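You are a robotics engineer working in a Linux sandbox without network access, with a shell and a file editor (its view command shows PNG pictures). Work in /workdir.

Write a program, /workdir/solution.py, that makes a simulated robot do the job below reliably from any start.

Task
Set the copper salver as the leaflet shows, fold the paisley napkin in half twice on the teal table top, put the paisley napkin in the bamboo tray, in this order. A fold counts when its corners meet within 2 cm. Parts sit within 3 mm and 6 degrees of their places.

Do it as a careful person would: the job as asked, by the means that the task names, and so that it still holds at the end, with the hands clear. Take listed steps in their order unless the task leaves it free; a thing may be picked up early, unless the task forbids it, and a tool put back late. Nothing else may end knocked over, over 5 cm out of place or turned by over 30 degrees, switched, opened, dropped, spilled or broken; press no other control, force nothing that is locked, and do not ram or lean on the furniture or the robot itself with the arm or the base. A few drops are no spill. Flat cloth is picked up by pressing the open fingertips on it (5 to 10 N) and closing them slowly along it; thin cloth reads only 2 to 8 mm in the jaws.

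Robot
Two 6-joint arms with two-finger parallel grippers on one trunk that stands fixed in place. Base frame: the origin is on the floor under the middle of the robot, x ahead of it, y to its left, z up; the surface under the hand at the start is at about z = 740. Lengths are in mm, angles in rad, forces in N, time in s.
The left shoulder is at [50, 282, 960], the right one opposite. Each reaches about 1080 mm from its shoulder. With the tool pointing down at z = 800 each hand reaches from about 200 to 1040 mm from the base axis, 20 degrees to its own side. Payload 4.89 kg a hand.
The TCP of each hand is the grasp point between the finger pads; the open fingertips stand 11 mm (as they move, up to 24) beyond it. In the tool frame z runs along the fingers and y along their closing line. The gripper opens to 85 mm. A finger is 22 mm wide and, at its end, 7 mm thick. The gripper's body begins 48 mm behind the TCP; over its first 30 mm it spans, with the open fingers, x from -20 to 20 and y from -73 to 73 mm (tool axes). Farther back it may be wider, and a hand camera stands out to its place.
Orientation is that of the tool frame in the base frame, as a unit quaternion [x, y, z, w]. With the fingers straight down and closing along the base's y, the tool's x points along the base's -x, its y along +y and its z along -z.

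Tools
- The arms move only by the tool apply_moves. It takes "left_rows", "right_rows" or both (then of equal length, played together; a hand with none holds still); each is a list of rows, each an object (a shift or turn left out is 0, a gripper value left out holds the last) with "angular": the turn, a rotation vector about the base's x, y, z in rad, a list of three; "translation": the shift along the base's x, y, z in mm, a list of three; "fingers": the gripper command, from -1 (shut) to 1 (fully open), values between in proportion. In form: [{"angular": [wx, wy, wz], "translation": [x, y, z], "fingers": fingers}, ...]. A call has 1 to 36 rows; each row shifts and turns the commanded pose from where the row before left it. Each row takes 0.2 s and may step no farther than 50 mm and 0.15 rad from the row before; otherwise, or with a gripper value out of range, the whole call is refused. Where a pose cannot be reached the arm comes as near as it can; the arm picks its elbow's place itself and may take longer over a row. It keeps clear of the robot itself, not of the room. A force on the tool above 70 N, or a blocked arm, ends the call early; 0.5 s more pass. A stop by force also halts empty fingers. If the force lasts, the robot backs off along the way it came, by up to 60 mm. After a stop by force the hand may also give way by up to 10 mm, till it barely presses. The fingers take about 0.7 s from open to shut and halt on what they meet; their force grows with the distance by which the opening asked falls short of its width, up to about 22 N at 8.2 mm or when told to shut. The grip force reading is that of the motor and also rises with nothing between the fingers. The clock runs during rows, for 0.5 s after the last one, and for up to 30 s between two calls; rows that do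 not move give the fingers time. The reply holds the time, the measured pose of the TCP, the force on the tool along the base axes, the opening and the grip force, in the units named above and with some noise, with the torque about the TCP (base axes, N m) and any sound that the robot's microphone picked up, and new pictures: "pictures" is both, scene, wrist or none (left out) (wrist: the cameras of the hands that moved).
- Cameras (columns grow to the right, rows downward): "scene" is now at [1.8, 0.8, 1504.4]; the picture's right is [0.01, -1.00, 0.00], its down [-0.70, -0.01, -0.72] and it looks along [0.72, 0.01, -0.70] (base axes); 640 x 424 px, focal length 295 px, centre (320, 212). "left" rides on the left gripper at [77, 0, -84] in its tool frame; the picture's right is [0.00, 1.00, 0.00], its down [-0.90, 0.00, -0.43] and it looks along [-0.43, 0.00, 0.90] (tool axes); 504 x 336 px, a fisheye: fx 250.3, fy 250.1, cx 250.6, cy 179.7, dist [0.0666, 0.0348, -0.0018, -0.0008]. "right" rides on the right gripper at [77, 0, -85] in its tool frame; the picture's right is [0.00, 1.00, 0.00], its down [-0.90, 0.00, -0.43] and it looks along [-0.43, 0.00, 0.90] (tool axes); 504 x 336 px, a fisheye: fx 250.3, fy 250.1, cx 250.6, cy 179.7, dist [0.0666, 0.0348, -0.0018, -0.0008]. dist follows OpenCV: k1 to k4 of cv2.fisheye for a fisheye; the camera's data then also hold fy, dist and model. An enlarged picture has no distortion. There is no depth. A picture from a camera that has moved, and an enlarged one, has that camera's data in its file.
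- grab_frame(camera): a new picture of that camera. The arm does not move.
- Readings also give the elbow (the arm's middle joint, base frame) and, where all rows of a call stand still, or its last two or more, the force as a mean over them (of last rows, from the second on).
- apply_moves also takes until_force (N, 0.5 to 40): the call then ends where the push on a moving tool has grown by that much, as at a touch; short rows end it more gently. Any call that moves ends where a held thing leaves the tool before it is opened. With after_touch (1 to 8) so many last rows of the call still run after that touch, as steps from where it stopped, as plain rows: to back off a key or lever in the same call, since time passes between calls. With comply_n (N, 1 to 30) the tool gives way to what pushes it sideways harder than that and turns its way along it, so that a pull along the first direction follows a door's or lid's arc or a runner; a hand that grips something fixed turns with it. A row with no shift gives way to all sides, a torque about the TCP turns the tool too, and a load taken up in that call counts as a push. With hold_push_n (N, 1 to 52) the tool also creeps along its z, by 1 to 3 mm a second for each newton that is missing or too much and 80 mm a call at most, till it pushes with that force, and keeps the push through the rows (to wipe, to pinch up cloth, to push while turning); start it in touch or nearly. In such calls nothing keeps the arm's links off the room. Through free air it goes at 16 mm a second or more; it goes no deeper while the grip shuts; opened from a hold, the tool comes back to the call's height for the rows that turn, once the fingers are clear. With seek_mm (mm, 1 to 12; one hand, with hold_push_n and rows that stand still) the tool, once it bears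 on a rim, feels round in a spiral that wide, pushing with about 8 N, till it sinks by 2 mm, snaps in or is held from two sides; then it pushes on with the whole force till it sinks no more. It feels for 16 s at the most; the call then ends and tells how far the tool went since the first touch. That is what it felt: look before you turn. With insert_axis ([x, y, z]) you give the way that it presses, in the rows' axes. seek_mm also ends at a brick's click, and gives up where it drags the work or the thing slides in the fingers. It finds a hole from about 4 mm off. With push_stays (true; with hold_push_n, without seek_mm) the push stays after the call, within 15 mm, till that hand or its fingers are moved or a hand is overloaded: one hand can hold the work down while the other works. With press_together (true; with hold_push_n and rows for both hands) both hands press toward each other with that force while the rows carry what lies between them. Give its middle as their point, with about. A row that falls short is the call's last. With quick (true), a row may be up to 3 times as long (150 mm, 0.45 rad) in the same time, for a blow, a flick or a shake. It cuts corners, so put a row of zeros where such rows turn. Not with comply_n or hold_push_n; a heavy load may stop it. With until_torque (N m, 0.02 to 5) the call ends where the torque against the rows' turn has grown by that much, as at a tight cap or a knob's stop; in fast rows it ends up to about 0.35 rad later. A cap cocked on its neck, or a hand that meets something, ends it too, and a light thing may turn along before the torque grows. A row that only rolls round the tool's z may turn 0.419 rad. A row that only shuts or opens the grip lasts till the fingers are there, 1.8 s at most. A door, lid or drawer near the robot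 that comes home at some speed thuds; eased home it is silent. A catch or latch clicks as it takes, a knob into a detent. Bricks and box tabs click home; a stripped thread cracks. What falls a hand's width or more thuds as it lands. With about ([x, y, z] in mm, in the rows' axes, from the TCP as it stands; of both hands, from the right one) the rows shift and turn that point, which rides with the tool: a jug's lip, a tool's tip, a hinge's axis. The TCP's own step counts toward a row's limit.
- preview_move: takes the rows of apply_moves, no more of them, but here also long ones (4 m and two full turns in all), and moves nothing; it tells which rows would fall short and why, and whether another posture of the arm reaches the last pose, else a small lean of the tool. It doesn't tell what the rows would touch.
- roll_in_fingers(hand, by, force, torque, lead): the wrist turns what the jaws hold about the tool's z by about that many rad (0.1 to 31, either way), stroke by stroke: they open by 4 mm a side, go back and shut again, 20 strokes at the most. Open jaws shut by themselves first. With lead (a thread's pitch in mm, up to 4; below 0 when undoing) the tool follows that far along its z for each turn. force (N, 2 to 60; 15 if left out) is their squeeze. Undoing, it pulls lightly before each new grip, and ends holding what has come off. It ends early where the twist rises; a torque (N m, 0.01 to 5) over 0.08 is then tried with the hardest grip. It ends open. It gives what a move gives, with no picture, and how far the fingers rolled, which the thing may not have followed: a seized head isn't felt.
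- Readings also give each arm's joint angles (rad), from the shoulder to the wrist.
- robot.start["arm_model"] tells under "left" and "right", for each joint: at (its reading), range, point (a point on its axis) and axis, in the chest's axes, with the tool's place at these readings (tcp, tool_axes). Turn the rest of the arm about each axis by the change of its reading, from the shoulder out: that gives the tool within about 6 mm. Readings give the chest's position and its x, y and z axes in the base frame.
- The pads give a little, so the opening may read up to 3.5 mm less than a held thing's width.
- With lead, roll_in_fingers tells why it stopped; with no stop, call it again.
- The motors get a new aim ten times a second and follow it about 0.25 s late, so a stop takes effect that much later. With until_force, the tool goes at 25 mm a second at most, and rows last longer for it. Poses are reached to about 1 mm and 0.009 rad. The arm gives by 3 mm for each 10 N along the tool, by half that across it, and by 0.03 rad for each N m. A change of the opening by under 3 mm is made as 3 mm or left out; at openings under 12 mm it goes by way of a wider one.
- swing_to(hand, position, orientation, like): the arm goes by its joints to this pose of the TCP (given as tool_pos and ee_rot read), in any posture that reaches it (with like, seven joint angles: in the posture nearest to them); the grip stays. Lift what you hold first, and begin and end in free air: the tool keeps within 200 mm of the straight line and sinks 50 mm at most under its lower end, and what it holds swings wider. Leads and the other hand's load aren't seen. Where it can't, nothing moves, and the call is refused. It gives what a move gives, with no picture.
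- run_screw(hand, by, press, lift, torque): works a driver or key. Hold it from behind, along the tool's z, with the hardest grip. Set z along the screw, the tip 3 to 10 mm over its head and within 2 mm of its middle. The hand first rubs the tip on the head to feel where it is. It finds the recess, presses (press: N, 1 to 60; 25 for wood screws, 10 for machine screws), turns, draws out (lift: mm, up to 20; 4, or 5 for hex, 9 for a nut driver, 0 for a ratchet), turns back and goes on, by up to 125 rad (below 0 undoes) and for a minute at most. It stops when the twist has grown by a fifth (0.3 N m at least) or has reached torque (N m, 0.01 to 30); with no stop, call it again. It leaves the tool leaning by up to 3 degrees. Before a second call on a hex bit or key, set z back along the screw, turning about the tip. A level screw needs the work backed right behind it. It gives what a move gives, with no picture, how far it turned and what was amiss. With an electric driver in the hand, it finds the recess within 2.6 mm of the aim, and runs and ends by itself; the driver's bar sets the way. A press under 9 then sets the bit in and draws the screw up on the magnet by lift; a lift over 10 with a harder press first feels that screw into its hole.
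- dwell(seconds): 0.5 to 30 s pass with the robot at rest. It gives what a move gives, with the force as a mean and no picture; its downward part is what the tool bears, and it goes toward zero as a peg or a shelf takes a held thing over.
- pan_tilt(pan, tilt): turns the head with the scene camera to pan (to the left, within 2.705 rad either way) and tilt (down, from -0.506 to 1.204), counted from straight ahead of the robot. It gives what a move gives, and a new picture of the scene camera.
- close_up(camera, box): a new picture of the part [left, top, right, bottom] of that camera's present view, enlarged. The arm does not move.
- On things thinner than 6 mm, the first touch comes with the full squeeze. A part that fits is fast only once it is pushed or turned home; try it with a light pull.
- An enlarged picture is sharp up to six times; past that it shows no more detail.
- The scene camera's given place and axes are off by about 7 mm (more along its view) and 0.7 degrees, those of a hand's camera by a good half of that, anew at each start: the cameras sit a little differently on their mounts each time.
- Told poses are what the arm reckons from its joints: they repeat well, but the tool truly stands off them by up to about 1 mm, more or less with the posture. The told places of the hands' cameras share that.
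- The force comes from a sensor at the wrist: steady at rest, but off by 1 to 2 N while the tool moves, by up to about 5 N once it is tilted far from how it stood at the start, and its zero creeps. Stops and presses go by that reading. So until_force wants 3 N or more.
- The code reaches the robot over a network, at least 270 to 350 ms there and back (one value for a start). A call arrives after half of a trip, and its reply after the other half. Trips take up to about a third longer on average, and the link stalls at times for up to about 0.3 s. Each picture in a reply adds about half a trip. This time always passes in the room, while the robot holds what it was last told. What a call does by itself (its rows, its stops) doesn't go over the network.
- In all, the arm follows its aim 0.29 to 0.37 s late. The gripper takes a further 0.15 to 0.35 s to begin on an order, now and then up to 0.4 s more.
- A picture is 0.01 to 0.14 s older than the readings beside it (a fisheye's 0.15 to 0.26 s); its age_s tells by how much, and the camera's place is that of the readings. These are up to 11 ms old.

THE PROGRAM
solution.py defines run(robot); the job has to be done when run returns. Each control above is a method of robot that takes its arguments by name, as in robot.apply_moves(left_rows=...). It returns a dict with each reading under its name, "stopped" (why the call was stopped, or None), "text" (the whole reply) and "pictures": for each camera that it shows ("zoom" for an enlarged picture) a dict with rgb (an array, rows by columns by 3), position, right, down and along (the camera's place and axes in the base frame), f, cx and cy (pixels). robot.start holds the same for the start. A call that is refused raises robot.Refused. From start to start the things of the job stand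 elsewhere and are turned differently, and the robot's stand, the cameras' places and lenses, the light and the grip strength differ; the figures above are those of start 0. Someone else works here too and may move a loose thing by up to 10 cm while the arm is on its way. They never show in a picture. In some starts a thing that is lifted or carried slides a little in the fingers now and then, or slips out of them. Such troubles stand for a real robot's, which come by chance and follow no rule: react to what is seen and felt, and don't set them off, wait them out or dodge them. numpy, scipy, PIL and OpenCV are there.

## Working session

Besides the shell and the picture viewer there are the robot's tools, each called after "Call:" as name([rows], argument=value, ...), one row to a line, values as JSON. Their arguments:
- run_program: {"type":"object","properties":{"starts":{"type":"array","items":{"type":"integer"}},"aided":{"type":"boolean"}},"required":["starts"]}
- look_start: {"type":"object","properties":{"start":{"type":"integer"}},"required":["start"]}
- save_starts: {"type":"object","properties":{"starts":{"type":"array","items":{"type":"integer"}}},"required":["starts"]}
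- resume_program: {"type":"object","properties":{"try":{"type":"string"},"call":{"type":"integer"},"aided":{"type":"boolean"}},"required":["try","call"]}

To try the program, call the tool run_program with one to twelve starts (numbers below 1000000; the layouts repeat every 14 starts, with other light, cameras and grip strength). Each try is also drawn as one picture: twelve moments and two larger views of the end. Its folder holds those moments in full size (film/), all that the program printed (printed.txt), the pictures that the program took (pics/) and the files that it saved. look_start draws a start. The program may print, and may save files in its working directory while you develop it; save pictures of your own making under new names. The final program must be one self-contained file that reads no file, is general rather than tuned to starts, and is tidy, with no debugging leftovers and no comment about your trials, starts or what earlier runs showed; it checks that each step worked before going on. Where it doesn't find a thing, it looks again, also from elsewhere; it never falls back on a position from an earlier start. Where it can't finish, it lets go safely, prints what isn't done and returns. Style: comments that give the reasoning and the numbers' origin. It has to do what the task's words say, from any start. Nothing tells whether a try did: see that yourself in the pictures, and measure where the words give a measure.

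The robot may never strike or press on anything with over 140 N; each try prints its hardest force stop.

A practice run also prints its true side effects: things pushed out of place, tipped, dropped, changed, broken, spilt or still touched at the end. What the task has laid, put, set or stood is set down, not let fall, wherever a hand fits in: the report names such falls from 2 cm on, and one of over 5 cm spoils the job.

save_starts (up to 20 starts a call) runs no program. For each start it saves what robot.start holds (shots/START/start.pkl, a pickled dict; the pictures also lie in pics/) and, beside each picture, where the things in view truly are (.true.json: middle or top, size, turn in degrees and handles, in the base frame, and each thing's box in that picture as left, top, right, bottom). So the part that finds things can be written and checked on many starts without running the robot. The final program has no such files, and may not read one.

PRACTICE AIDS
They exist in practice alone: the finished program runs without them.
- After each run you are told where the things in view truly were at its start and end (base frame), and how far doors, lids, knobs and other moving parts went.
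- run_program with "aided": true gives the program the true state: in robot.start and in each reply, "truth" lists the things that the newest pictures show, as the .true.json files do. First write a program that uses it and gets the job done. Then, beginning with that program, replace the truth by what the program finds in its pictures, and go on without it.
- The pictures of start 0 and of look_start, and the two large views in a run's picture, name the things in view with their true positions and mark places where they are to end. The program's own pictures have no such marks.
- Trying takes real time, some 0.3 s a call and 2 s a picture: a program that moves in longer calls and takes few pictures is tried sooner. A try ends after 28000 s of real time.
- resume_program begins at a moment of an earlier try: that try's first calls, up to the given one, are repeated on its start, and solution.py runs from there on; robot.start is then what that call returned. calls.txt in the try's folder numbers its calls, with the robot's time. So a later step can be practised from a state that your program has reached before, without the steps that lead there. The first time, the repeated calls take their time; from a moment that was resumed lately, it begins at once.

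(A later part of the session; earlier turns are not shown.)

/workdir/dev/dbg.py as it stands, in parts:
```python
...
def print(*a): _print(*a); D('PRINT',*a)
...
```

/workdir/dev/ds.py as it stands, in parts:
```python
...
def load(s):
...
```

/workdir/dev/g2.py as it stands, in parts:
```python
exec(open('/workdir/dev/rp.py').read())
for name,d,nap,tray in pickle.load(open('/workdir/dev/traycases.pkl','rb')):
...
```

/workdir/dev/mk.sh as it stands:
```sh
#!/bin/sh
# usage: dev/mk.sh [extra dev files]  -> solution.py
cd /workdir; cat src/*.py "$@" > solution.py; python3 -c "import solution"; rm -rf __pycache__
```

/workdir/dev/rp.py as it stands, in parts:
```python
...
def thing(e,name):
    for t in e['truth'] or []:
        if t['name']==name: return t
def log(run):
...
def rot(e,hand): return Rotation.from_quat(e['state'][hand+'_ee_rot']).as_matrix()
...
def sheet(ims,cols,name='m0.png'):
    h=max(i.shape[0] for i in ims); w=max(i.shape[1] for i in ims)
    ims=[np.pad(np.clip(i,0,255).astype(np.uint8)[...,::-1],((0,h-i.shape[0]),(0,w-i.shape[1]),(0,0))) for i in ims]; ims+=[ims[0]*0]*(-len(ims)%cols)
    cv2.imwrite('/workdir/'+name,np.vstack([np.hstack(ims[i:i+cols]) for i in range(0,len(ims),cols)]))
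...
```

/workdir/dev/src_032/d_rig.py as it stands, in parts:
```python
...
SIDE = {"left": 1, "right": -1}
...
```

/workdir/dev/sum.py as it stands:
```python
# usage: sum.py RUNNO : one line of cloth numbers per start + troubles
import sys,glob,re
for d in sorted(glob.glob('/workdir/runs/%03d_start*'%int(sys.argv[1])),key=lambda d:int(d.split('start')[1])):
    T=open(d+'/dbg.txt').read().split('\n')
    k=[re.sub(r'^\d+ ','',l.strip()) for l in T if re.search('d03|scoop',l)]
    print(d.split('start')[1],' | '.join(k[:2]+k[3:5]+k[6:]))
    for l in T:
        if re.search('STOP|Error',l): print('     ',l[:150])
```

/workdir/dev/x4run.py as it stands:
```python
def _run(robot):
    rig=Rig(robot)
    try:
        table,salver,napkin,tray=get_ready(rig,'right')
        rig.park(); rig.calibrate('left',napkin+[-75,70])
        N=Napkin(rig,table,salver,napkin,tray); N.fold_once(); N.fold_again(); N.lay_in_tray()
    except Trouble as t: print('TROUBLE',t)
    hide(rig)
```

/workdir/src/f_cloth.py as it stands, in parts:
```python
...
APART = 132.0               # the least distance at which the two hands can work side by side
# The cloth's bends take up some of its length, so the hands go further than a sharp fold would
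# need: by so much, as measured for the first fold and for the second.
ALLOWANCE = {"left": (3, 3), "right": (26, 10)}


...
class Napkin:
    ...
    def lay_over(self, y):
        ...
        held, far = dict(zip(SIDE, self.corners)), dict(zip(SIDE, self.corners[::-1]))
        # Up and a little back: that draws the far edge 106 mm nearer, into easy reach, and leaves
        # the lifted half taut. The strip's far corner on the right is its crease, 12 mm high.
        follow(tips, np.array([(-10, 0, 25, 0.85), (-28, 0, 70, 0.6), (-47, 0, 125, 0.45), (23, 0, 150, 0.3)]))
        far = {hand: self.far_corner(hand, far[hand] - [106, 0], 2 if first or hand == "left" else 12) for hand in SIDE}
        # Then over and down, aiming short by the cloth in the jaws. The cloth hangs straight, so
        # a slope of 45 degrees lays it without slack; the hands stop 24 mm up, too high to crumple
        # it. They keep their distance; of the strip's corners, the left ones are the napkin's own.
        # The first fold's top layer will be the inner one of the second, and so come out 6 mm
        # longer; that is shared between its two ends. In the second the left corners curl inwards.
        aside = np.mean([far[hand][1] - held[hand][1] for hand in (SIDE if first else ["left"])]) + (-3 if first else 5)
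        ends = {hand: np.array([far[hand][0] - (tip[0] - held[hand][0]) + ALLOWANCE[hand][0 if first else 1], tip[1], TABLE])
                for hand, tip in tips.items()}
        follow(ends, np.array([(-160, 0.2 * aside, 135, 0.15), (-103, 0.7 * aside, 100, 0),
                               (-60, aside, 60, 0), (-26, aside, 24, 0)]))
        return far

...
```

Call:
run_program(starts=[62,64,65,66,67,69,70,71], aided=true)

```text
start 62: the program ran to its end; ended at 286 s after 116 calls; force stops 0; side effects: none; picture: runs/038_start62/film.png
truly, at the start (base frame, mm): glass holder middle [686.0, 448.0, 760.0], turned 107.0 degrees; guest glass middle [783.0, 547.0, 780.0], turned 114.0 degrees; glass holder middle [751.0, 348.0, 760.0], turned 87.0 degrees; guest glass middle [631.0, 284.0, 780.0], turned -144.0 degrees; sugar pot middle [748.0, 164.0, 760.0], turned -95.0 degrees; sugar pot lid middle [658.0, 193.0, 755.0], turned -97.0 degrees; paisley napkin middle [788.0, -70.0, 740.0], its own corners [[606.0, 102.0, 741.0], [620.0, -241.0, 741.0], [961.0, -235.0, 741.0], [947.0, 109.0, 741.0]], 100% lying open; teal table top top [963.0, -50.0, 740.0], turned -90.0 degrees; guest basket top [875.0, -435.0, 745.0], turned -82.0 degrees; copper salver middle [878.0, 280.0, 746.0], turned -90.0 degrees; bamboo tray middle [875.0, -435.0, 754.0], turned -82.0 degrees
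truly, at the end (base frame, mm): glass holder middle [751.0, 348.0, 760.0], turned 87.0 degrees; guest glass middle [631.0, 284.0, 780.0], turned -144.0 degrees; sugar pot middle [748.0, 164.0, 760.0], turned -95.0 degrees; sugar pot lid middle [658.0, 193.0, 755.0], turned -97.0 degrees; paisley napkin middle [878.0, -428.0, 749.0], its own corners [[969.0, -502.0, 748.0], [969.0, -497.0, 747.0], [974.0, -496.0, 746.0], [964.0, -490.0, 749.0]], 28% lying open; teal table top top [963.0, -50.0, 740.0], turned -90.0 degrees; guest basket top [875.0, -435.0, 745.0], turned -82.0 degrees

start 64: the program ran to its end; ended at 321 s after 122 calls; force stops 0; side effects: none; picture: runs/038_start64/film.png
truly, at the start (base frame, mm): glass holder middle [850.0, 386.0, 760.0], turned 134.0 degrees; guest glass middle [683.0, 355.0, 780.0], turned -88.0 degrees; glass holder middle [695.0, 191.0, 760.0], turned 89.0 degrees; guest glass middle [713.0, 88.0, 780.0], turned -1.0 degrees; sugar pot middle [605.0, 250.0, 760.0], turned -120.0 degrees; sugar pot lid middle [637.0, 105.0, 755.0], turned -88.0 degrees; paisley napkin middle [840.0, -158.0, 740.0], its own corners [[664.0, 20.0, 741.0], [666.0, -324.0, 741.0], [1007.0, -328.0, 741.0], [1005.0, 15.0, 741.0]], 100% lying open; teal table top top [963.0, -150.0, 740.0], turned -90.0 degrees; guest basket top [871.0, -462.0, 745.0], turned -90.0 degrees; bamboo tray middle [871.0, -462.0, 754.0], turned -90.0 degrees; copper salver middle [878.0, 180.0, 746.0], turned -90.0 degrees
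truly, at the end (base frame, mm): glass holder middle [695.0, 191.0, 760.0], turned 89.0 degrees; guest glass middle [713.0, 88.0, 780.0], turned -1.0 degrees; sugar pot middle [605.0, 250.0, 760.0], turned -120.0 degrees; sugar pot lid middle [637.0, 105.0, 755.0], turned -88.0 degrees; paisley napkin middle [871.0, -462.0, 749.0], its own corners [[953.0, -552.0, 748.0], [953.0, -543.0, 747.0], [958.0, -537.0, 746.0], [936.0, -545.0, 749.0]], 27% lying open; teal table top top [963.0, -150.0, 740.0], turned -90.0 degrees; guest basket top [871.0, -462.0, 745.0], turned -90.0 degrees

start 65: the program ran to its end; ended at 293 s after 112 calls; force stops 0; side effects: none; picture: runs/038_start65/film.png
truly, at the start (base frame, mm): glass holder middle [867.0, 338.0, 760.0], turned 56.0 degrees; guest glass middle [669.0, 267.0, 780.0], turned -84.0 degrees; glass holder middle [750.0, 181.0, 760.0], turned 92.0 degrees; guest glass middle [653.0, 358.0, 780.0], turned 156.0 degrees; sugar pot middle [649.0, 180.0, 760.0], turned -82.0 degrees; sugar pot lid middle [650.0, 65.0, 755.0], turned 54.0 degrees; paisley napkin middle [851.0, -175.0, 740.0], its own corners [[683.0, 11.0, 741.0], [670.0, -333.0, 741.0], [1011.0, -353.0, 741.0], [1024.0, -9.0, 741.0]], 100% lying open; teal table top top [963.0, -150.0, 740.0], turned -90.0 degrees; guest basket top [839.0, -517.0, 745.0], turned -94.0 degrees; bamboo tray middle [839.0, -517.0, 754.0], turned -94.0 degrees; copper salver middle [878.0, 180.0, 746.0], turned -90.0 degrees
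truly, at the end (base frame, mm): guest glass middle [669.0, 267.0, 780.0], turned -84.0 degrees; glass holder middle [750.0, 181.0, 760.0], turned 92.0 degrees; sugar pot middle [649.0, 180.0, 760.0], turned -82.0 degrees; sugar pot lid middle [650.0, 65.0, 755.0], turned 54.0 degrees; paisley napkin middle [840.0, -513.0, 749.0], its own corners [[922.0, -602.0, 749.0], [905.0, -606.0, 746.0], [912.0, -600.0, 746.0], [909.0, -592.0, 749.0]], 27% lying open; teal table top top [963.0, -150.0, 740.0], turned -90.0 degrees; guest basket top [839.0, -517.0, 745.0], turned -94.0 degrees

start 66: the program ran to its end; ended at 288 s after 114 calls; force stops 0; side effects: none; picture: runs/038_start66/film.png
truly, at the start (base frame, mm): glass holder middle [786.0, 558.0, 760.0], turned -169.0 degrees; guest glass middle [700.0, 456.0, 780.0], turned 104.0 degrees; glass holder middle [771.0, 351.0, 760.0], turned 91.0 degrees; guest glass middle [687.0, 372.0, 780.0], turned -85.0 degrees; sugar pot middle [767.0, 257.0, 760.0], turned 94.0 degrees; sugar pot lid middle [681.0, 287.0, 755.0], turned -115.0 degrees; paisley napkin middle [880.0, 20.0, 740.0], its own corners [[705.0, 199.0, 741.0], [705.0, -144.0, 741.0], [1046.0, -151.0, 741.0], [1046.0, 192.0, 741.0]], 100% lying open; teal table top top [1013.0, 50.0, 740.0], turned -90.0 degrees; guest basket top [913.0, -329.0, 745.0], turned -79.0 degrees; copper salver middle [928.0, 380.0, 746.0], turned -90.0 degrees
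truly, at the end (base frame, mm): guest glass middle [700.0, 456.0, 780.0], turned 104.0 degrees; glass holder middle [771.0, 351.0, 760.0], turned 91.0 degrees; guest glass middle [687.0, 372.0, 780.0], turned -85.0 degrees; sugar pot middle [767.0, 257.0, 760.0], turned 94.0 degrees; sugar pot lid middle [681.0, 287.0, 755.0], turned -115.0 degrees; paisley napkin middle [916.0, -329.0, 748.0], its own corners [[1016.0, -399.0, 749.0], [1018.0, -383.0, 750.0], [1016.0, -381.0, 746.0], [996.0, -399.0, 748.0]], 28% lying open; teal table top top [1013.0, 50.0, 740.0], turned -90.0 degrees; guest basket top [913.0, -329.0, 745.0], turned -79.0 degrees

start 67: the program ran to its end; ended at 298 s after 112 calls; force stops 0; side effects: none; picture: runs/038_start67/film.png
truly, at the start (base frame, mm): glass holder middle [687.0, 423.0, 760.0], turned 91.0 degrees; guest glass middle [826.0, 379.0, 780.0], turned 127.0 degrees; glass holder middle [670.0, 179.0, 760.0], turned 77.0 degrees; guest glass middle [721.0, 315.0, 780.0], turned -89.0 degrees; sugar pot middle [735.0, 83.0, 760.0], turned -92.0 degrees; sugar pot lid middle [648.0, 69.0, 755.0], turned -90.0 degrees; paisley napkin middle [819.0, -131.0, 740.0], its own corners [[630.0, 33.0, 741.0], [658.0, -309.0, 741.0], [999.0, -288.0, 741.0], [971.0, 54.0, 741.0]], 100% lying open; teal table top top [963.0, -150.0, 740.0], turned -90.0 degrees; guest basket top [791.0, -551.0, 745.0], turned -100.0 degrees; copper salver middle [878.0, 180.0, 746.0], turned -90.0 degrees
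truly, at the end (base frame, mm): glass holder middle [670.0, 179.0, 760.0], turned 77.0 degrees; guest glass middle [721.0, 315.0, 780.0], turned -89.0 degrees; sugar pot middle [735.0, 83.0, 760.0], turned -92.0 degrees; sugar pot lid middle [648.0, 69.0, 755.0], turned -90.0 degrees; paisley napkin middle [795.0, -549.0, 749.0], its own corners [[862.0, -649.0, 748.0], [853.0, -647.0, 746.0], [858.0, -644.0, 746.0], [853.0, -638.0, 749.0]], 27% lying open; teal table top top [963.0, -150.0, 740.0], turned -90.0 degrees; guest basket top [791.0, -551.0, 745.0], turned -100.0 degrees

start 69: the program ran to its end; ended at 290 s after 112 calls; force stops 0; side effects: none; picture: runs/038_start69/film.png
truly, at the start (base frame, mm): glass holder middle [893.0, 524.0, 760.0], turned 155.0 degrees; guest glass middle [688.0, 351.0, 780.0], turned -88.0 degrees; glass holder middle [792.0, 409.0, 760.0], turned 171.0 degrees; guest glass middle [730.0, 264.0, 780.0], turned 105.0 degrees; sugar pot middle [788.0, 170.0, 760.0], turned -106.0 degrees; sugar pot lid middle [697.0, 166.0, 755.0], turned -118.0 degrees; paisley napkin middle [889.0, -87.0, 740.0], its own corners [[711.0, 89.0, 741.0], [717.0, -254.0, 741.0], [1058.0, -255.0, 741.0], [1052.0, 88.0, 741.0]], 100% lying open; teal table top top [1013.0, -50.0, 740.0], turned -90.0 degrees; guest basket top [930.0, -466.0, 745.0], turned -95.0 degrees; bamboo tray middle [930.0, -466.0, 754.0], turned -95.0 degrees
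truly, at the end (base frame, mm): guest glass middle [688.0, 351.0, 780.0], turned -88.0 degrees; guest glass middle [730.0, 264.0, 780.0], turned 105.0 degrees; sugar pot middle [788.0, 170.0, 760.0], turned -106.0 degrees; sugar pot lid middle [697.0, 166.0, 755.0], turned -118.0 degrees; paisley napkin middle [933.0, -461.0, 749.0], its own corners [[1003.0, -554.0, 748.0], [1003.0, -554.0, 747.0], [1006.0, -553.0, 746.0], [998.0, -545.0, 749.0]], 27% lying open; teal table top top [1013.0, -50.0, 740.0], turned -90.0 degrees; guest basket top [930.0, -466.0, 745.0], turned -95.0 degrees

start 70: the program ran to its end; ended at 291 s after 114 calls; force stops 0; side effects: none; picture: runs/038_start70/film.png
truly, at the start (base frame, mm): glass holder middle [730.0, 412.0, 760.0], turned 16.0 degrees; guest glass middle [853.0, 381.0, 780.0], turned 100.0 degrees; glass holder middle [740.0, 170.0, 760.0], turned 85.0 degrees; guest glass middle [657.0, 194.0, 780.0], turned -88.0 degrees; sugar pot middle [726.0, 67.0, 760.0], turned 111.0 degrees; sugar pot lid middle [628.0, 111.0, 755.0], turned 106.0 degrees; paisley napkin middle [830.0, -179.0, 740.0], its own corners [[651.0, -4.0, 741.0], [658.0, -347.0, 741.0], [1000.0, -347.0, 741.0], [993.0, -3.0, 741.0]], 100% lying open; teal table top top [963.0, -150.0, 740.0], turned -90.0 degrees; guest basket top [866.0, -507.0, 745.0], turned -89.0 degrees; copper salver middle [878.0, 180.0, 746.0], turned -90.0 degrees; bamboo tray middle [866.0, -507.0, 754.0], turned -89.0 degrees
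truly, at the end (base frame, mm): glass holder middle [740.0, 170.0, 760.0], turned 85.0 degrees; guest glass middle [657.0, 194.0, 780.0], turned -88.0 degrees; sugar pot middle [726.0, 67.0, 760.0], turned 111.0 degrees; sugar pot lid middle [628.0, 111.0, 755.0], turned 106.0 degrees; paisley napkin middle [869.0, -505.0, 748.0], its own corners [[952.0, -593.0, 749.0], [948.0, -591.0, 747.0], [947.0, -588.0, 746.0], [934.0, -587.0, 749.0]], 27% lying open; teal table top top [963.0, -150.0, 740.0], turned -90.0 degrees; guest basket top [866.0, -507.0, 745.0], turned -89.0 degrees

start 71: the program ran to its end; ended at 295 s after 116 calls; force stops 0; side effects: none; picture: runs/038_start71/film.png
truly, at the start (base frame, mm): glass holder middle [898.0, 386.0, 760.0], turned 142.0 degrees; guest glass middle [674.0, 375.0, 780.0], turned -159.0 degrees; glass holder middle [738.0, 134.0, 760.0], turned 89.0 degrees; guest glass middle [645.0, 181.0, 780.0], turned 70.0 degrees; sugar pot middle [747.0, 46.0, 760.0], turned -88.0 degrees; sugar pot lid middle [646.0, 69.0, 755.0], turned -104.0 degrees; paisley napkin middle [814.0, -178.0, 740.0], its own corners [[626.0, -13.0, 741.0], [652.0, -355.0, 741.0], [993.0, -336.0, 741.0], [966.0, 5.0, 741.0]], 100% lying open; teal table top top [963.0, -150.0, 740.0], turned -90.0 degrees; guest basket top [765.0, -528.0, 745.0], turned -79.0 degrees; bamboo tray middle [765.0, -528.0, 754.0], turned -79.0 degrees; copper salver middle [878.0, 180.0, 746.0], turned -90.0 degrees
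truly, at the end (base frame, mm): glass holder middle [738.0, 134.0, 760.0], turned 89.0 degrees; guest glass middle [645.0, 181.0, 780.0], turned 70.0 degrees; sugar pot middle [747.0, 46.0, 760.0], turned -88.0 degrees; sugar pot lid middle [646.0, 69.0, 755.0], turned -104.0 degrees; paisley napkin middle [768.0, -524.0, 749.0], its own corners [[864.0, -590.0, 749.0], [857.0, -595.0, 747.0], [863.0, -590.0, 746.0], [853.0, -586.0, 749.0]], 27% lying open; teal table top top [963.0, -150.0, 740.0], turned -90.0 degrees; guest basket top [765.0, -528.0, 745.0], turned -79.0 degrees
```

```bash
cd /workdir; python3 dev/sum.py 38; for s in 62 64 65 66 67 69 70 71; do grep -h -E "far r|top \[" runs/038_start$s/dbg.txt | tail -2 | cut -c1-30 | tr '\n' ' '; echo; done
```

```text
62 scoop [1.7, 1.7] | d03 [11,-7] d12 [-9,-3] | scoop [3.1, 2.5] | d03 [9,5] d12 [-1,-6] d32 [-2,-10] MAX 11 | scoop [3.9] | d03 [5,-12] d12 [-5,-1] d32 [-10,6] MAX 13
64 scoop [1.6, 1.6] | d03 [16,-6] d12 [-5,-2] | scoop [2.3, 2.3] | d03 [1,18] d12 [4,-4] d32 [15,-21] MAX 26 | scoop [3.6] | d03 [17,-7] d12 [-5,-6] d32 [-22,-8] MAX 24
65 scoop [1.4, 1.4] | d03 [14,-7] d12 [-8,-4] | scoop [2.9, 2.9] | d03 [0,20] d12 [5,-6] d32 [-5,-10] MAX 20 | scoop [4.3] | d03 [13,-10] d12 [-7,-6] d32 [-3,8] MAX 18
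66 scoop [1.6, 2.0] | d03 [22,-7] d12 [0,-1] | scoop [2.3, 2.3] | d03 [0,22] d12 [3,0] d32 [18,-23] MAX 29 | scoop [4.0] | d03 [20,0] d12 [2,-2] d32 [-20,-18] MAX 27
67 scoop [1.6, 1.6] | d03 [14,-7] d12 [-6,-3] | scoop [2.1, 2.8] | d03 [3,13] d12 [4,-5] d32 [-2,-9] MAX 13 | scoop [3.7] | d03 [9,-11] d12 [-5,-3] d32 [-5,6] MAX 14
      63 STOP stopped in row 4 (right hand): the held thing left the tool; the commanded pose is now the fold_again/turn_left/drag/withdraw/move/play
      90 STOP stopped in row 3 (right hand): the held thing left the tool; the commanded pose is now the lay_in_tray/turn_left/drag/withdraw/move/play
69 scoop [1.7, 1.7] | d03 [12,-6] d12 [-7,-2] | scoop [2.3, 2.0] | d03 [5,7] d12 [0,-4] d32 [-3,-8] MAX 9 | scoop [3.6] | d03 [5,-9] d12 [-3,-1] d32 [-8,8] MAX 12
70 scoop [1.5, 2.0] | d03 [18,-5] d12 [-1,-2] | scoop [2.4, 3.2] | d03 [1,19] d12 [3,0] d32 [3,-14] MAX 19 | scoop [3.6] | d03 [18,-6] d12 [1,-3] d32 [-13,1] MAX 19
71 scoop [1.5, 1.5] | d03 [12,-5] d12 [-10,-3] | scoop [2.8, 2.5] | d03 [2,11] d12 [3,-9] d32 [-3,-10] MAX 11 | scoop [4.0] | d03 [11,-4] d12 [-6,-5] d32 [-10,4] MAX 12
82 far r [212,-145] exp [-7,8]    top [202,14] [216,-167] 
88 far r [212,-196] exp [-8,7]    top [209,-46] [211,-220] 
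78 far r [218,-195] exp [-1,9]    top [194,-31] [230,-208] 
78 far r [205,-88] exp [-12,-8    top [217,61] [213,-106] 
78 far r [210,-204] exp [-7,4]    top [193,-42] [219,-223] 
78 far r [212,-165] exp [-9,3]    top [198,-3] [215,-184] 
80 far r [210,-202] exp [-5,8]    top [201,-46] [198,-218] 
82 far r [215,-204] exp [-3,7]    top [200,-44] [214,-224] 
```

```bash
cd /workdir
python3 - <<'E'
p='src/f_cloth.py'; s=open(p).read()
def rep(a,b):
    global s
    assert s.count(a)==1,(s.count(a),a); s=s.replace(a,b)
rep('''# The cloth's bends take up some of its length, so the hands go further than a sharp fold would
# need: by so much, as measured for the first fold and for the second.
ALLOWANCE = {"left": (3, 3), "right": (26, 10)}
''','')
rep("""        # The first fold's top layer will be the inner one of the second, and so come out 6 mm
        # longer; that is shared between its two ends. In the second the left corners curl inwards.
""","""        # As measured, the bends take up 5 to 9 mm, and the strip's corners curl 5 mm inwards.
        further, curl = (9, 0) if first else (5, 5)
""")
rep("""else ["left"])]) + (-3 if first else 5)""","""else ["left"])]) + curl""")
rep("+ ALLOWANCE[hand][0 if first else 1]","+ further")
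open(p,'w').write(s)
E
dev/mk.sh dev/dbg.py dev/x4.py dev/x4run.py
```

```text
(no output)
```

Call:
run_program(starts=[62,64,65,66,72,73,74,75], aided=true)

```text
start 62: the program ran to its end; ended at 304 s after 122 calls; force stops 0; side effects: none; picture: runs/039_start62/film.png
truly, at the start (base frame, mm): glass holder middle [686.0, 448.0, 760.0], turned 107.0 degrees; guest glass middle [783.0, 547.0, 780.0], turned 114.0 degrees; glass holder middle [751.0, 348.0, 760.0], turned 87.0 degrees; guest glass middle [631.0, 284.0, 780.0], turned -144.0 degrees; sugar pot middle [748.0, 164.0, 760.0], turned -95.0 degrees; sugar pot lid middle [658.0, 193.0, 755.0], turned -97.0 degrees; paisley napkin middle [788.0, -70.0, 740.0], its own corners [[606.0, 102.0, 741.0], [620.0, -241.0, 741.0], [961.0, -235.0, 741.0], [947.0, 109.0, 741.0]], 100% lying open; teal table top top [963.0, -50.0, 740.0], turned -90.0 degrees; guest basket top [875.0, -435.0, 745.0], turned -82.0 degrees; copper salver middle [878.0, 280.0, 746.0], turned -90.0 degrees; bamboo tray middle [875.0, -435.0, 754.0], turned -82.0 degrees
truly, at the end (base frame, mm): glass holder middle [751.0, 348.0, 760.0], turned 87.0 degrees; guest glass middle [631.0, 284.0, 780.0], turned -144.0 degrees; sugar pot middle [748.0, 164.0, 760.0], turned -95.0 degrees; sugar pot lid middle [658.0, 193.0, 755.0], turned -97.0 degrees; paisley napkin middle [878.0, -436.0, 748.0], its own corners [[972.0, -504.0, 747.0], [952.0, -511.0, 747.0], [975.0, -504.0, 746.0], [975.0, -501.0, 747.0]], 29% lying open; teal table top top [963.0, -50.0, 740.0], turned -90.0 degrees; guest basket top [875.0, -435.0, 745.0], turned -82.0 degrees

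start 64: the program ran to its end; ended at 306 s after 116 calls; force stops 0; side effects: none; picture: runs/039_start64/film.png
truly, at the start (base frame, mm): glass holder middle [850.0, 386.0, 760.0], turned 134.0 degrees; guest glass middle [683.0, 355.0, 780.0], turned -88.0 degrees; glass holder middle [695.0, 191.0, 760.0], turned 89.0 degrees; guest glass middle [713.0, 88.0, 780.0], turned -1.0 degrees; sugar pot middle [605.0, 250.0, 760.0], turned -120.0 degrees; sugar pot lid middle [637.0, 105.0, 755.0], turned -88.0 degrees; paisley napkin middle [840.0, -158.0, 740.0], its own corners [[664.0, 20.0, 741.0], [666.0, -324.0, 741.0], [1007.0, -328.0, 741.0], [1005.0, 15.0, 741.0]], 100% lying open; teal table top top [963.0, -150.0, 740.0], turned -90.0 degrees; guest basket top [871.0, -462.0, 745.0], turned -90.0 degrees; bamboo tray middle [871.0, -462.0, 754.0], turned -90.0 degrees; copper salver middle [878.0, 180.0, 746.0], turned -90.0 degrees
truly, at the end (base frame, mm): glass holder middle [695.0, 191.0, 760.0], turned 89.0 degrees; guest glass middle [713.0, 88.0, 780.0], turned -1.0 degrees; sugar pot middle [605.0, 250.0, 760.0], turned -120.0 degrees; sugar pot lid middle [637.0, 105.0, 755.0], turned -88.0 degrees; paisley napkin middle [869.0, -463.0, 748.0], its own corners [[955.0, -544.0, 748.0], [939.0, -545.0, 747.0], [953.0, -543.0, 746.0], [954.0, -541.0, 749.0]], 27% lying open; teal table top top [963.0, -150.0, 740.0], turned -90.0 degrees; guest basket top [871.0, -462.0, 745.0], turned -90.0 degrees

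start 65: the program ran to its end; ended at 300 s after 116 calls; force stops 0; side effects: none; picture: runs/039_start65/film.png
truly, at the start (base frame, mm): glass holder middle [867.0, 338.0, 760.0], turned 56.0 degrees; guest glass middle [669.0, 267.0, 780.0], turned -84.0 degrees; glass holder middle [750.0, 181.0, 760.0], turned 92.0 degrees; guest glass middle [653.0, 358.0, 780.0], turned 156.0 degrees; sugar pot middle [649.0, 180.0, 760.0], turned -82.0 degrees; sugar pot lid middle [650.0, 65.0, 755.0], turned 54.0 degrees; paisley napkin middle [851.0, -175.0, 740.0], its own corners [[683.0, 11.0, 741.0], [670.0, -333.0, 741.0], [1011.0, -353.0, 741.0], [1024.0, -9.0, 741.0]], 100% lying open; teal table top top [963.0, -150.0, 740.0], turned -90.0 degrees; guest basket top [839.0, -517.0, 745.0], turned -94.0 degrees; bamboo tray middle [839.0, -517.0, 754.0], turned -94.0 degrees; copper salver middle [878.0, 180.0, 746.0], turned -90.0 degrees
truly, at the end (base frame, mm): guest glass middle [669.0, 267.0, 780.0], turned -84.0 degrees; glass holder middle [750.0, 181.0, 760.0], turned 92.0 degrees; sugar pot middle [649.0, 180.0, 760.0], turned -82.0 degrees; sugar pot lid middle [650.0, 65.0, 755.0], turned 54.0 degrees; paisley napkin middle [839.0, -511.0, 749.0], its own corners [[924.0, -587.0, 748.0], [901.0, -603.0, 749.0], [919.0, -599.0, 746.0], [925.0, -587.0, 749.0]], 27% lying open; teal table top top [963.0, -150.0, 740.0], turned -90.0 degrees; guest basket top [839.0, -517.0, 745.0], turned -94.0 degrees

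start 66: the program ran to its end; ended at 285 s after 114 calls; force stops 0; side effects: none; picture: runs/039_start66/film.png
truly, at the start (base frame, mm): glass holder middle [786.0, 558.0, 760.0], turned -169.0 degrees; guest glass middle [700.0, 456.0, 780.0], turned 104.0 degrees; glass holder middle [771.0, 351.0, 760.0], turned 91.0 degrees; guest glass middle [687.0, 372.0, 780.0], turned -85.0 degrees; sugar pot middle [767.0, 257.0, 760.0], turned 94.0 degrees; sugar pot lid middle [681.0, 287.0, 755.0], turned -115.0 degrees; paisley napkin middle [880.0, 20.0, 740.0], its own corners [[705.0, 199.0, 741.0], [705.0, -144.0, 741.0], [1046.0, -151.0, 741.0], [1046.0, 192.0, 741.0]], 100% lying open; teal table top top [1013.0, 50.0, 740.0], turned -90.0 degrees; guest basket top [913.0, -329.0, 745.0], turned -79.0 degrees; copper salver middle [928.0, 380.0, 746.0], turned -90.0 degrees
truly, at the end (base frame, mm): guest glass middle [700.0, 456.0, 780.0], turned 104.0 degrees; glass holder middle [771.0, 351.0, 760.0], turned 91.0 degrees; guest glass middle [687.0, 372.0, 780.0], turned -85.0 degrees; sugar pot middle [767.0, 257.0, 760.0], turned 94.0 degrees; sugar pot lid middle [681.0, 287.0, 755.0], turned -115.0 degrees; paisley napkin middle [914.0, -326.0, 749.0], its own corners [[1013.0, -389.0, 747.0], [1000.0, -395.0, 747.0], [1009.0, -393.0, 746.0], [1010.0, -382.0, 749.0]], 27% lying open; teal table top top [1013.0, 50.0, 740.0], turned -90.0 degrees; guest basket top [913.0, -329.0, 745.0], turned -79.0 degrees

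start 72: the program ran to its end; ended at 251 s after 102 calls; force stops 0; side effects: none; picture: runs/039_start72/film.png
truly, at the start (base frame, mm): glass holder middle [760.0, 402.0, 760.0], turned 39.0 degrees; guest glass middle [638.0, 257.0, 780.0], turned 109.0 degrees; glass holder middle [730.0, 264.0, 760.0], turned 115.0 degrees; guest glass middle [718.0, 495.0, 780.0], turned 66.0 degrees; sugar pot middle [729.0, 101.0, 760.0], turned -82.0 degrees; sugar pot lid middle [637.0, 122.0, 755.0], turned -25.0 degrees; paisley napkin middle [826.0, -108.0, 740.0], its own corners [[644.0, 64.0, 741.0], [658.0, -280.0, 741.0], [999.0, -272.0, 741.0], [985.0, 71.0, 741.0]], 100% lying open; teal table top top [963.0, -100.0, 740.0], turned -90.0 degrees; guest basket top [911.0, -446.0, 745.0], turned -105.0 degrees; copper salver middle [878.0, 230.0, 746.0], turned -90.0 degrees; tea leaflet middle [1089.0, 193.0, 873.0], turned -87.0 degrees
truly, at the end (base frame, mm): guest glass middle [638.0, 257.0, 780.0], turned 109.0 degrees; glass holder middle [730.0, 264.0, 760.0], turned 115.0 degrees; sugar pot middle [729.0, 101.0, 760.0], turned -82.0 degrees; sugar pot lid middle [637.0, 122.0, 755.0], turned -25.0 degrees; paisley napkin middle [698.0, -100.0, 748.0], its own corners [[627.0, -112.0, 762.0], [810.0, -31.0, 743.0], [812.0, -22.0, 741.0], [613.0, -130.0, 767.0]], 30% lying open; teal table top top [963.0, -100.0, 740.0], turned -90.0 degrees; guest basket top [911.0, -446.0, 745.0], turned -105.0 degrees
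Again: the jaws missed the napkin's edge
Again: stopped in row 4 (left hand): the held thing left the tool; the commanded pose is now the measured one
TROUBLE the napkin was not found in the shape that it should have

start 73: the program ran to its end; ended at 302 s after 118 calls; force stops 0; side effects: none; picture: runs/039_start73/film.png
truly, at the start (base frame, mm): glass holder middle [829.0, 556.0, 760.0], turned -104.0 degrees; guest glass middle [721.0, 548.0, 780.0], turned -74.0 degrees; glass holder middle [794.0, 395.0, 760.0], turned 116.0 degrees; guest glass middle [685.0, 387.0, 780.0], turned -90.0 degrees; sugar pot middle [790.0, 289.0, 760.0], turned -95.0 degrees; sugar pot lid middle [687.0, 315.0, 755.0], turned -89.0 degrees; paisley napkin middle [902.0, 22.0, 740.0], its own corners [[716.0, 190.0, 741.0], [738.0, -153.0, 741.0], [1079.0, -139.0, 741.0], [1057.0, 204.0, 741.0]], 100% lying open; teal table top top [1013.0, 50.0, 740.0], turned -90.0 degrees; guest basket top [794.0, -310.0, 745.0], turned -93.0 degrees; bamboo tray middle [794.0, -310.0, 754.0], turned -93.0 degrees
truly, at the end (base frame, mm): glass holder middle [794.0, 395.0, 760.0], turned 116.0 degrees; guest glass middle [685.0, 387.0, 780.0], turned -90.0 degrees; sugar pot middle [790.0, 289.0, 760.0], turned -95.0 degrees; sugar pot lid middle [687.0, 315.0, 755.0], turned -89.0 degrees; paisley napkin middle [794.0, -309.0, 749.0], its own corners [[874.0, -396.0, 747.0], [856.0, -396.0, 746.0], [873.0, -396.0, 746.0], [875.0, -390.0, 748.0]], 28% lying open; teal table top top [1013.0, 50.0, 740.0], turned -90.0 degrees; guest basket top [794.0, -310.0, 745.0], turned -93.0 degrees

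start 74: the program ran to its end; ended at 294 s after 112 calls; force stops 0; side effects: none; picture: runs/039_start74/film.png
truly, at the start (base frame, mm): glass holder middle [809.0, 417.0, 760.0], turned -174.0 degrees; guest glass middle [634.0, 338.0, 780.0], turned -35.0 degrees; glass holder middle [749.0, 235.0, 760.0], turned 101.0 degrees; guest glass middle [668.0, 218.0, 780.0], turned -112.0 degrees; sugar pot middle [744.0, 107.0, 760.0], turned 123.0 degrees; sugar pot lid middle [642.0, 70.0, 755.0], turned -75.0 degrees; paisley napkin middle [855.0, -157.0, 740.0], its own corners [[676.0, 18.0, 741.0], [684.0, -325.0, 741.0], [1025.0, -325.0, 741.0], [1018.0, 19.0, 741.0]], 100% lying open; teal table top top [963.0, -150.0, 740.0], turned -90.0 degrees; guest basket top [893.0, -513.0, 745.0], turned -103.0 degrees; copper salver middle [878.0, 180.0, 746.0], turned -90.0 degrees
truly, at the end (base frame, mm): glass holder middle [749.0, 235.0, 760.0], turned 101.0 degrees; guest glass middle [668.0, 218.0, 780.0], turned -112.0 degrees; sugar pot middle [744.0, 107.0, 760.0], turned 123.0 degrees; sugar pot lid middle [642.0, 70.0, 755.0], turned -75.0 degrees; paisley napkin middle [896.0, -512.0, 748.0], its own corners [[964.0, -609.0, 746.0], [934.0, -611.0, 748.0], [958.0, -610.0, 746.0], [968.0, -604.0, 747.0]], 29% lying open; teal table top top [963.0, -150.0, 740.0], turned -90.0 degrees; guest basket top [893.0, -513.0, 745.0], turned -103.0 degrees

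start 75: the program ran to its end; ended at 294 s after 112 calls; force stops 0; side effects: none; picture: runs/039_start75/film.png
truly, at the start (base frame, mm): glass holder middle [881.0, 468.0, 760.0], turned 50.0 degrees; guest glass middle [641.0, 350.0, 780.0], turned -92.0 degrees; glass holder middle [733.0, 305.0, 760.0], turned 88.0 degrees; guest glass middle [659.0, 516.0, 780.0], turned 135.0 degrees; sugar pot middle [742.0, 187.0, 760.0], turned -117.0 degrees; sugar pot lid middle [635.0, 200.0, 755.0], turned -88.0 degrees; paisley napkin middle [858.0, -87.0, 740.0], its own corners [[676.0, 85.0, 741.0], [690.0, -259.0, 741.0], [1031.0, -251.0, 741.0], [1017.0, 92.0, 741.0]], 100% lying open; teal table top top [963.0, -50.0, 740.0], turned -90.0 degrees; guest basket top [783.0, -419.0, 745.0], turned -91.0 degrees; copper salver middle [878.0, 280.0, 746.0], turned -90.0 degrees
truly, at the end (base frame, mm): guest glass middle [641.0, 350.0, 780.0], turned -92.0 degrees; glass holder middle [733.0, 305.0, 760.0], turned 88.0 degrees; sugar pot middle [742.0, 187.0, 760.0], turned -117.0 degrees; sugar pot lid middle [635.0, 200.0, 755.0], turned -88.0 degrees; paisley napkin middle [782.0, -419.0, 748.0], its own corners [[870.0, -500.0, 746.0], [851.0, -501.0, 747.0], [864.0, -501.0, 746.0], [868.0, -496.0, 749.0]], 27% lying open; teal table top top [963.0, -50.0, 740.0], turned -90.0 degrees; guest basket top [783.0, -419.0, 745.0], turned -91.0 degrees
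```

```bash
cd /workdir; python3 dev/sum.py 39 | grep -v STOP
```

```text
62 scoop [1.7, 1.7] | d03 [-2,-5] d12 [-23,-2] | scoop [2.8, 2.0] | d03 [-1,-3] d12 [6,-25] d32 [-1,0] MAX 26 | scoop [4.5] | d03 [-3,-3] d12 [-23,-7] d32 [0,3] MAX 25
64 scoop [1.6, 1.6] | d03 [1,-4] d12 [-17,0] | scoop [2.3, 2.0] | d03 [0,1] d12 [2,-17] d32 [-1,0] MAX 18 | scoop [4.0] | d03 [1,-3] d12 [-14,-2] d32 [1,2] MAX 16
65 scoop [1.4, 1.4] | d03 [0,-5] d12 [-20,-2] | scoop [2.9, 2.9] | d03 [0,-1] d12 [4,-19] d32 [-11,5] MAX 28 | scoop [4.0] | d03 [-1,0] d12 [-18,-4] d32 [6,12] MAX 29
66 scoop [1.6, 2.0] | d03 [2,-2] d12 [-11,2] | scoop [2.0, 2.0] | d03 [3,3] d12 [-1,-10] d32 [-10,2] MAX 16 | scoop [4.4] | d03 [3,-7] d12 [-9,-2] d32 [1,11] MAX 17
72 scoop [1.6, 2.0] | d03 [4,-4] d12 [-9,1] | d03 [0,3] d12 [-1,-9] | scoop [1.2, 2.4]
73 scoop [1.6, 1.6] | d03 [-3,-2] d12 [-18,1] | scoop [1.9, 2.4] | d03 [2,-1] d12 [0,-18] d32 [-3,-1] MAX 18 | scoop [3.5] | d03 [-1,-6] d12 [-17,0] d32 [2,6] MAX 20
74 scoop [1.4, 1.4] | d03 [0,-6] d12 [-23,-4] | scoop [2.5, 2.2] | d03 [-1,2] d12 [6,-23] d32 [-4,2] MAX 29 | scoop [3.6] | d03 [-4,-5] d12 [-24,-1] d32 [10,6] MAX 35
75 scoop [2.0, 1.6] | d03 [1,-3] d12 [-15,0] | scoop [2.0, 2.0] | d03 [1,2] d12 [1,-15] d32 [-3,3] MAX 20 | scoop [4.0] | d03 [2,-4] d12 [-13,0] d32 [4,5] MAX 19
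```

```bash
cd /workdir; python3 dev/sum.py 30 | grep -v STOP | cut -c1-175; grep -n -E "seen|far|scoop|PRINT|brink" runs/039_start74/dbg.txt | head -9; echo; grep -E "seen|far|scoop|PRINT|STOP" runs/039_start72/dbg.txt | tail -n +8 | cut -c1-150
```

```text
35 scoop [1.6, 2.0] | d03 [13,-6] d12 [1,1] | scoop [2.3, 2.3] | d03 [-1,16] d12 [-2,0] d32 [7,-15] MAX 18 | scoop [3.6] | d03 [15,-6] d12 [1,-2] d32 [-13,-2] MAX 16
36 scoop [1.6, 1.9] | d03 [8,-4] d12 [-1,1] | scoop [2.9, 2.6] | d03 [0,10] d12 [-1,-1] d32 [3,-8] MAX 10 | scoop [3.8] | d03 [7,-10] d12 [0,-1] d32 [-5,3] MAX 12
37 scoop [1.7, 1.7] | d03 [4,-10] d12 [-12,2] | scoop [2.0, 2.0] | d03 [0,7] d12 [0,-13] d32 [6,-12] MAX 14 | scoop [3.6] | d03 [5,-4] d12 [-10,-1] d32 [-9,-1] MAX 10
38 scoop [1.4, 1.4] | d03 [11,-5] d12 [-3,2] | scoop [2.2, 2.2] | d03 [3,11] d12 [-1,-3] d32 [1,-10] MAX 12 | scoop [3.6] | d03 [9,-7] d12 [-1,-1] d32 [-9,0] MAX 12
39 scoop [1.9, 1.6] | d03 [-1,-3] d12 [-5,0] | scoop [2.4, 2.4] | d03 [-1,12] d12 [1,-5] d32 [1,-7] MAX 12 | scoop [4.0] | d03 [13,-6] d12 [-3,-2] d32 [-4,5] MAX 14
40 scoop [1.8, 1.8] | d03 [10,-10] d12 [-9,-2] | scoop [2.4, 2.4] | d03 [0,8] d12 [4,-8] d32 [4,-13] MAX 14 | scoop [3.8] | d03 [4,-6] d12 [-9,0] d32 [-12,4] MAX 13
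41 scoop [1.5, 1.5] | d03 [10,-7] d12 [-7,1] | scoop [2.4, 2.4] | d03 [2,7] d12 [0,-7] d32 [3,-9] MAX 10 | scoop [3.9] | d03 [4,-9] d12 [-5,0] d32 [-7,4] MAX 10
44 scoop [1.5, 1.5] | d03 [-31,0] d12 [-4,12]
3:brink 587.5
5:41 seen [[88,19],[96,-322],[437,-325],[429,6]] T [[88,18],[96,-325],[438,-325],[430,19]] top 2
6:47 seen [[-24,26],[-27,-314],[314,-323],[317,18]] T [[-22,26],[-20,-317],[318,-326],[320,18]] top 3
7:51 scoop [1.4, 1.4]
8:53 far l [212,18] exp [1,-1] 1.4
9:54 far r [209,-322] exp [1,1] T [[14,25],[14,-316],[212,-324],[212,20]] 1.4
10:59 seen [[42,24],[34,-325],[211,-321],[208,20]] T [[210,14],[190,-328],[214,-324],[210,20]] top 19
13:65 seen [[23,-51],[15,-215],[355,-256],[359,-80]] T [[30,-52],[364,-104],[362,-81],[24,-51]] top 18
15:71 seen [[-24,-36],[-17,-204],[325,-213],[313,-38]] T [[-20,-41],[318,-61],[316,-38],[-26,-42]] top 18

73 seen [[-14,22],[-29,-148],[320,-166],[289,-1]] T [[6,22],[289,-8],[289,1],[3,18]] top 23
PRINT Again: the jaws missed the napkin's edge
81 seen [[-13,19],[-32,-150],[317,-168],[290,-2]] T [[1,20],[289,-9],[290,0],[1,17]] top 20
85 scoop [1.2, 2.4]
87 far l [184,-2] exp [0,0] 0.4
88 far r [217,-189] exp [6,-21] T [[21,17],[220,-31],[222,-22],[5,-140]] 2.
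89 STOP stopped in row 4 (left hand): the held thing left the tool; the commanded pose is now the  fold_again/fold/attempt/lay_over/follow/move/play
PRINT Again: stopped in row 4 (left hand): the held thing left the tool; the commanded pose is now the measured one
PRINT TROUBLE the napkin was not found in the shape that it should have
```

```bash
cd /workdir; grep -E "seen|far|scoop|PRINT|STOP" runs/039_start72/dbg.txt | sed -n 5,9p | cut -c1-150; python3 - <<'E'
exec(open('/workdir/dev/rp.py').read())
L=log('039_start72'); ims=[]
for e in L:
    if e['n']>=59 and e['cam']!='scene' and e['n']<=88:
        im=cv2.resize(e['pic']['rgb'],(380,380)); cv2.putText(im,str(e['n']),(4,16),0,.55,(255,0,0),2); ims.append(im)
sheet(ims[:8],4)
E
```

```text
56 far r [207,-260] exp [-2,-5] T [[14,95],[12,-247],[208,-262],[217,82]] 1.6
61 seen [[57,89],[43,-261],[211,-261],[219,78]] T [[219,78],[202,-261],[211,-262],[215,82]] top 19
67 seen [[68,44],[16,-112],[357,-192],[364,-27]] T [[66,45],[360,-33],[363,-24],[63,42]] top 20
73 seen [[-14,22],[-29,-148],[320,-166],[289,-1]] T [[6,22],[289,-8],[289,1],[3,18]] top 23
PRINT Again: the jaws missed the napkin's edge
```

View /workdir/m0.png

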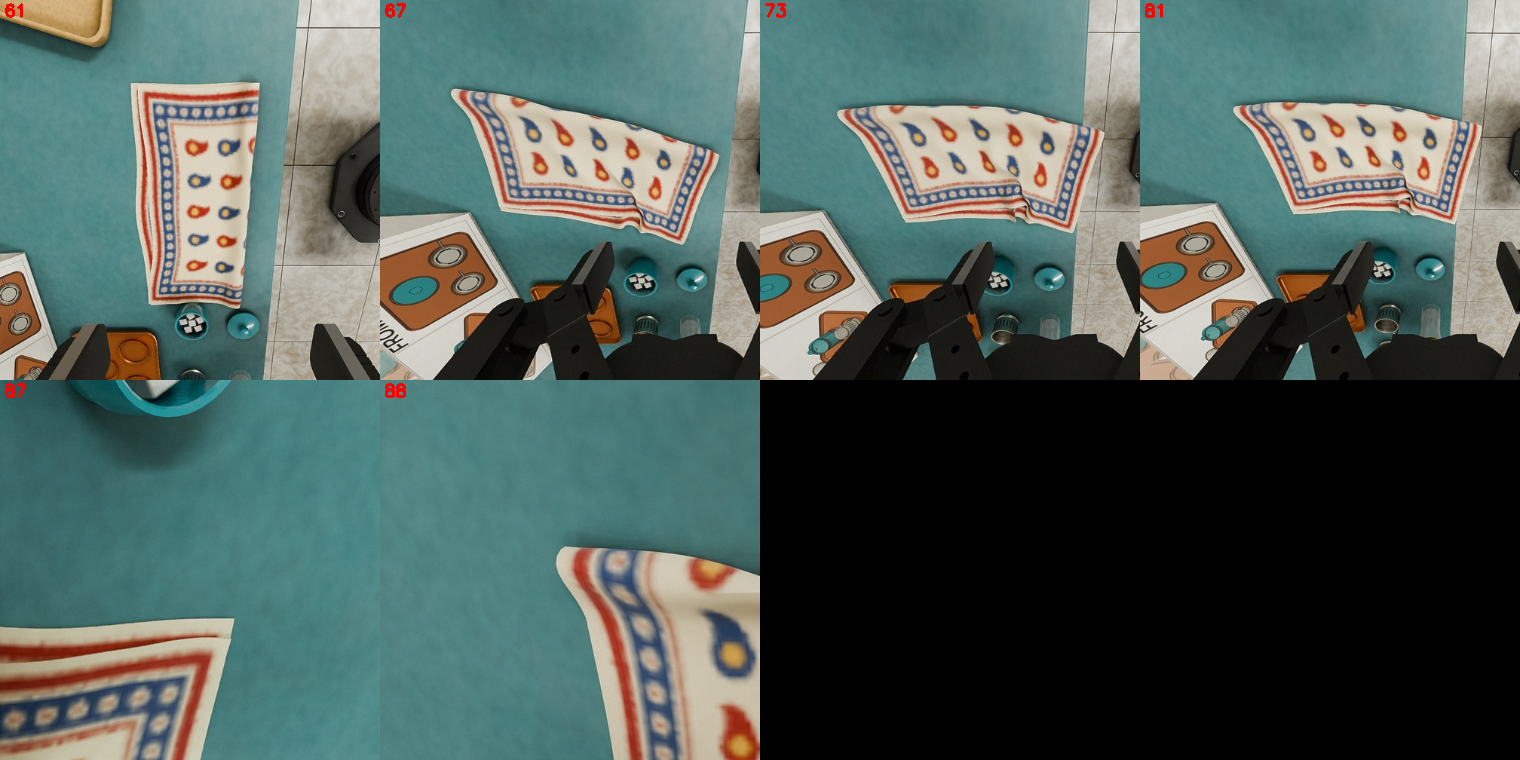

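```bash
cd /workdir; cat > dev/g3.py <<'E'
exec(open('/workdir/dev/rp.py').read())
import sys,re
for d in sorted(sum([glob.glob('/workdir/runs/%03d_start*'%int(a)) for a in sys.argv[1:]],[])):
    L=pickle.load(open(d+'/log.pkl','rb')); T=open(d+'/dbg.txt').read().split('\n')
    fi=[i for i,e in enumerate(L) if 'far_corner' in e['tag']]
    if len(fi)<2: continue
    i=fi[1]; e=L[i]; C=np.array(thing(e,'paisley napkin')['own_corners']); A=np.array(thing(L[i+1],'paisley napkin')['own_corners']); B=np.array(thing(L[i-2],'paisley napkin')['own_corners'])
    br=float([l for l in T if l.startswith('brink')][0].split()[1])
    k=[j for j,l in enumerate(T) if ' far l' in l][0]
    seen=np.array(eval([l for l in T[:k] if ' seen ' in l][-1].split()[2])); far=[np.array(eval(T[k+j].split()[3])) for j in (0,1)]
    out=[]
    for j,h in enumerate(SIDE):
        R=rot(e,h); tip=np.array(e['state'][h+'_tool_pos'])+25*R[:,2]; dep=(tip-C[j])@R[:,2]; bel=-4-seen[j,0]
        out.append('%s depth %4.1f bel %2d farerr %3.0f moved %3.0f land %4.0f (%4.0f)'%(h[0],dep,bel,far[j][0]+br-C[3-j,0],A[3-j,0]-C[3-j,0],A[j,0]-A[3-j,0],A[j,0]-(far[j][0]+br-bel+dep)))
    print(d[-10:],' | '.join(out),'top',int(thing(L[i+1],'paisley napkin')['top_z']-740))
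E
python3 dev/g3.py 37 38 39
```

```text
37_start63 l depth 17.4 bel 20 farerr  -1 moved  -2 land   -4 (  -2) | r depth 19.1 bel 22 farerr  -3 moved   2 land  -13 (  -5) top 18
37_start68 l depth 17.3 bel 20 farerr   0 moved  -1 land   -4 (  -3) | r depth 19.6 bel 21 farerr  -4 moved   1 land   -8 (  -2) top 17
38_start62 l depth 17.4 bel 21 farerr  -2 moved  -3 land   11 (  13) | r depth 16.8 bel 22 farerr  -4 moved   3 land   -9 (   3) top 21
38_start64 l depth 17.6 bel 20 farerr   1 moved  -3 land   16 (  14) | r depth 18.0 bel 20 farerr  -1 moved   4 land   -5 (   2) top 20
38_start65 l depth 17.8 bel 20 farerr  -4 moved  -3 land   14 (  17) | r depth 14.4 bel 22 farerr  -2 moved   4 land   -8 (   6) top 21
38_start66 l depth 15.4 bel 17 farerr  -1 moved  -5 land   22 (  20) | r depth 20.5 bel 22 farerr  -2 moved   8 land    0 (  12) top 20
38_start67 l depth 18.5 bel 21 farerr  -3 moved  -3 land   14 (  16) | r depth 18.0 bel 21 farerr  -2 moved   4 land   -6 (   3) top 21
38_start69 l depth 19.2 bel 20 farerr  -1 moved  -3 land   12 (  11) | r depth 17.7 bel 20 farerr  -3 moved   4 land   -7 (   2) top 21
38_start70 l depth 18.5 bel 20 farerr   0 moved  -4 land   18 (  16) | r depth 20.0 bel 22 farerr  -2 moved   9 land   -1 (  12) top 20
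38_start71 l depth 16.7 bel 21 farerr   0 moved  -3 land   12 (  13) | r depth 10.3 bel 21 farerr  -2 moved   5 land  -10 (   8) top 21
39_start62 l depth 16.4 bel 20 farerr  -0 moved  -1 land   -2 (   1) | r depth 16.8 bel 22 farerr  -4 moved   0 land  -23 ( -14) top 19
39_start64 l depth 18.1 bel 20 farerr  -3 moved  -2 land    1 (   4) | r depth 19.2 bel 22 farerr  -2 moved   0 land  -17 ( -12) top 19
39_start65 l depth 18.9 bel 20 farerr  -2 moved  -1 land    0 (   2) | r depth 15.7 bel 21 farerr  -2 moved   0 land  -20 ( -13) top 19
39_start66 l depth 18.7 bel 20 farerr   0 moved  -2 land    2 (   1) | r depth 19.7 bel 22 farerr  -2 moved   4 land  -11 (  -3) top 18
39_start72 l depth 18.4 bel 21 farerr   0 moved  -2 land    4 (   5) | r depth 21.2 bel 22 farerr  -1 moved   3 land   -9 (  -4) top 19
39_start73 l depth 16.5 bel 21 farerr  -0 moved  -1 land   -3 (   1) | r depth 17.6 bel 20 farerr  -4 moved   0 land  -18 ( -12) top 19
39_start74 l depth 17.8 bel 20 farerr   0 moved  -2 land    0 (  -0) | r depth 19.0 bel 23 farerr  -4 moved   1 land  -23 ( -15) top 19
39_start75 l depth 21.0 bel 20 farerr   1 moved   0 land    1 (  -1) | r depth 18.2 bel 21 farerr  -2 moved   0 land  -15 ( -10) top 19
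```

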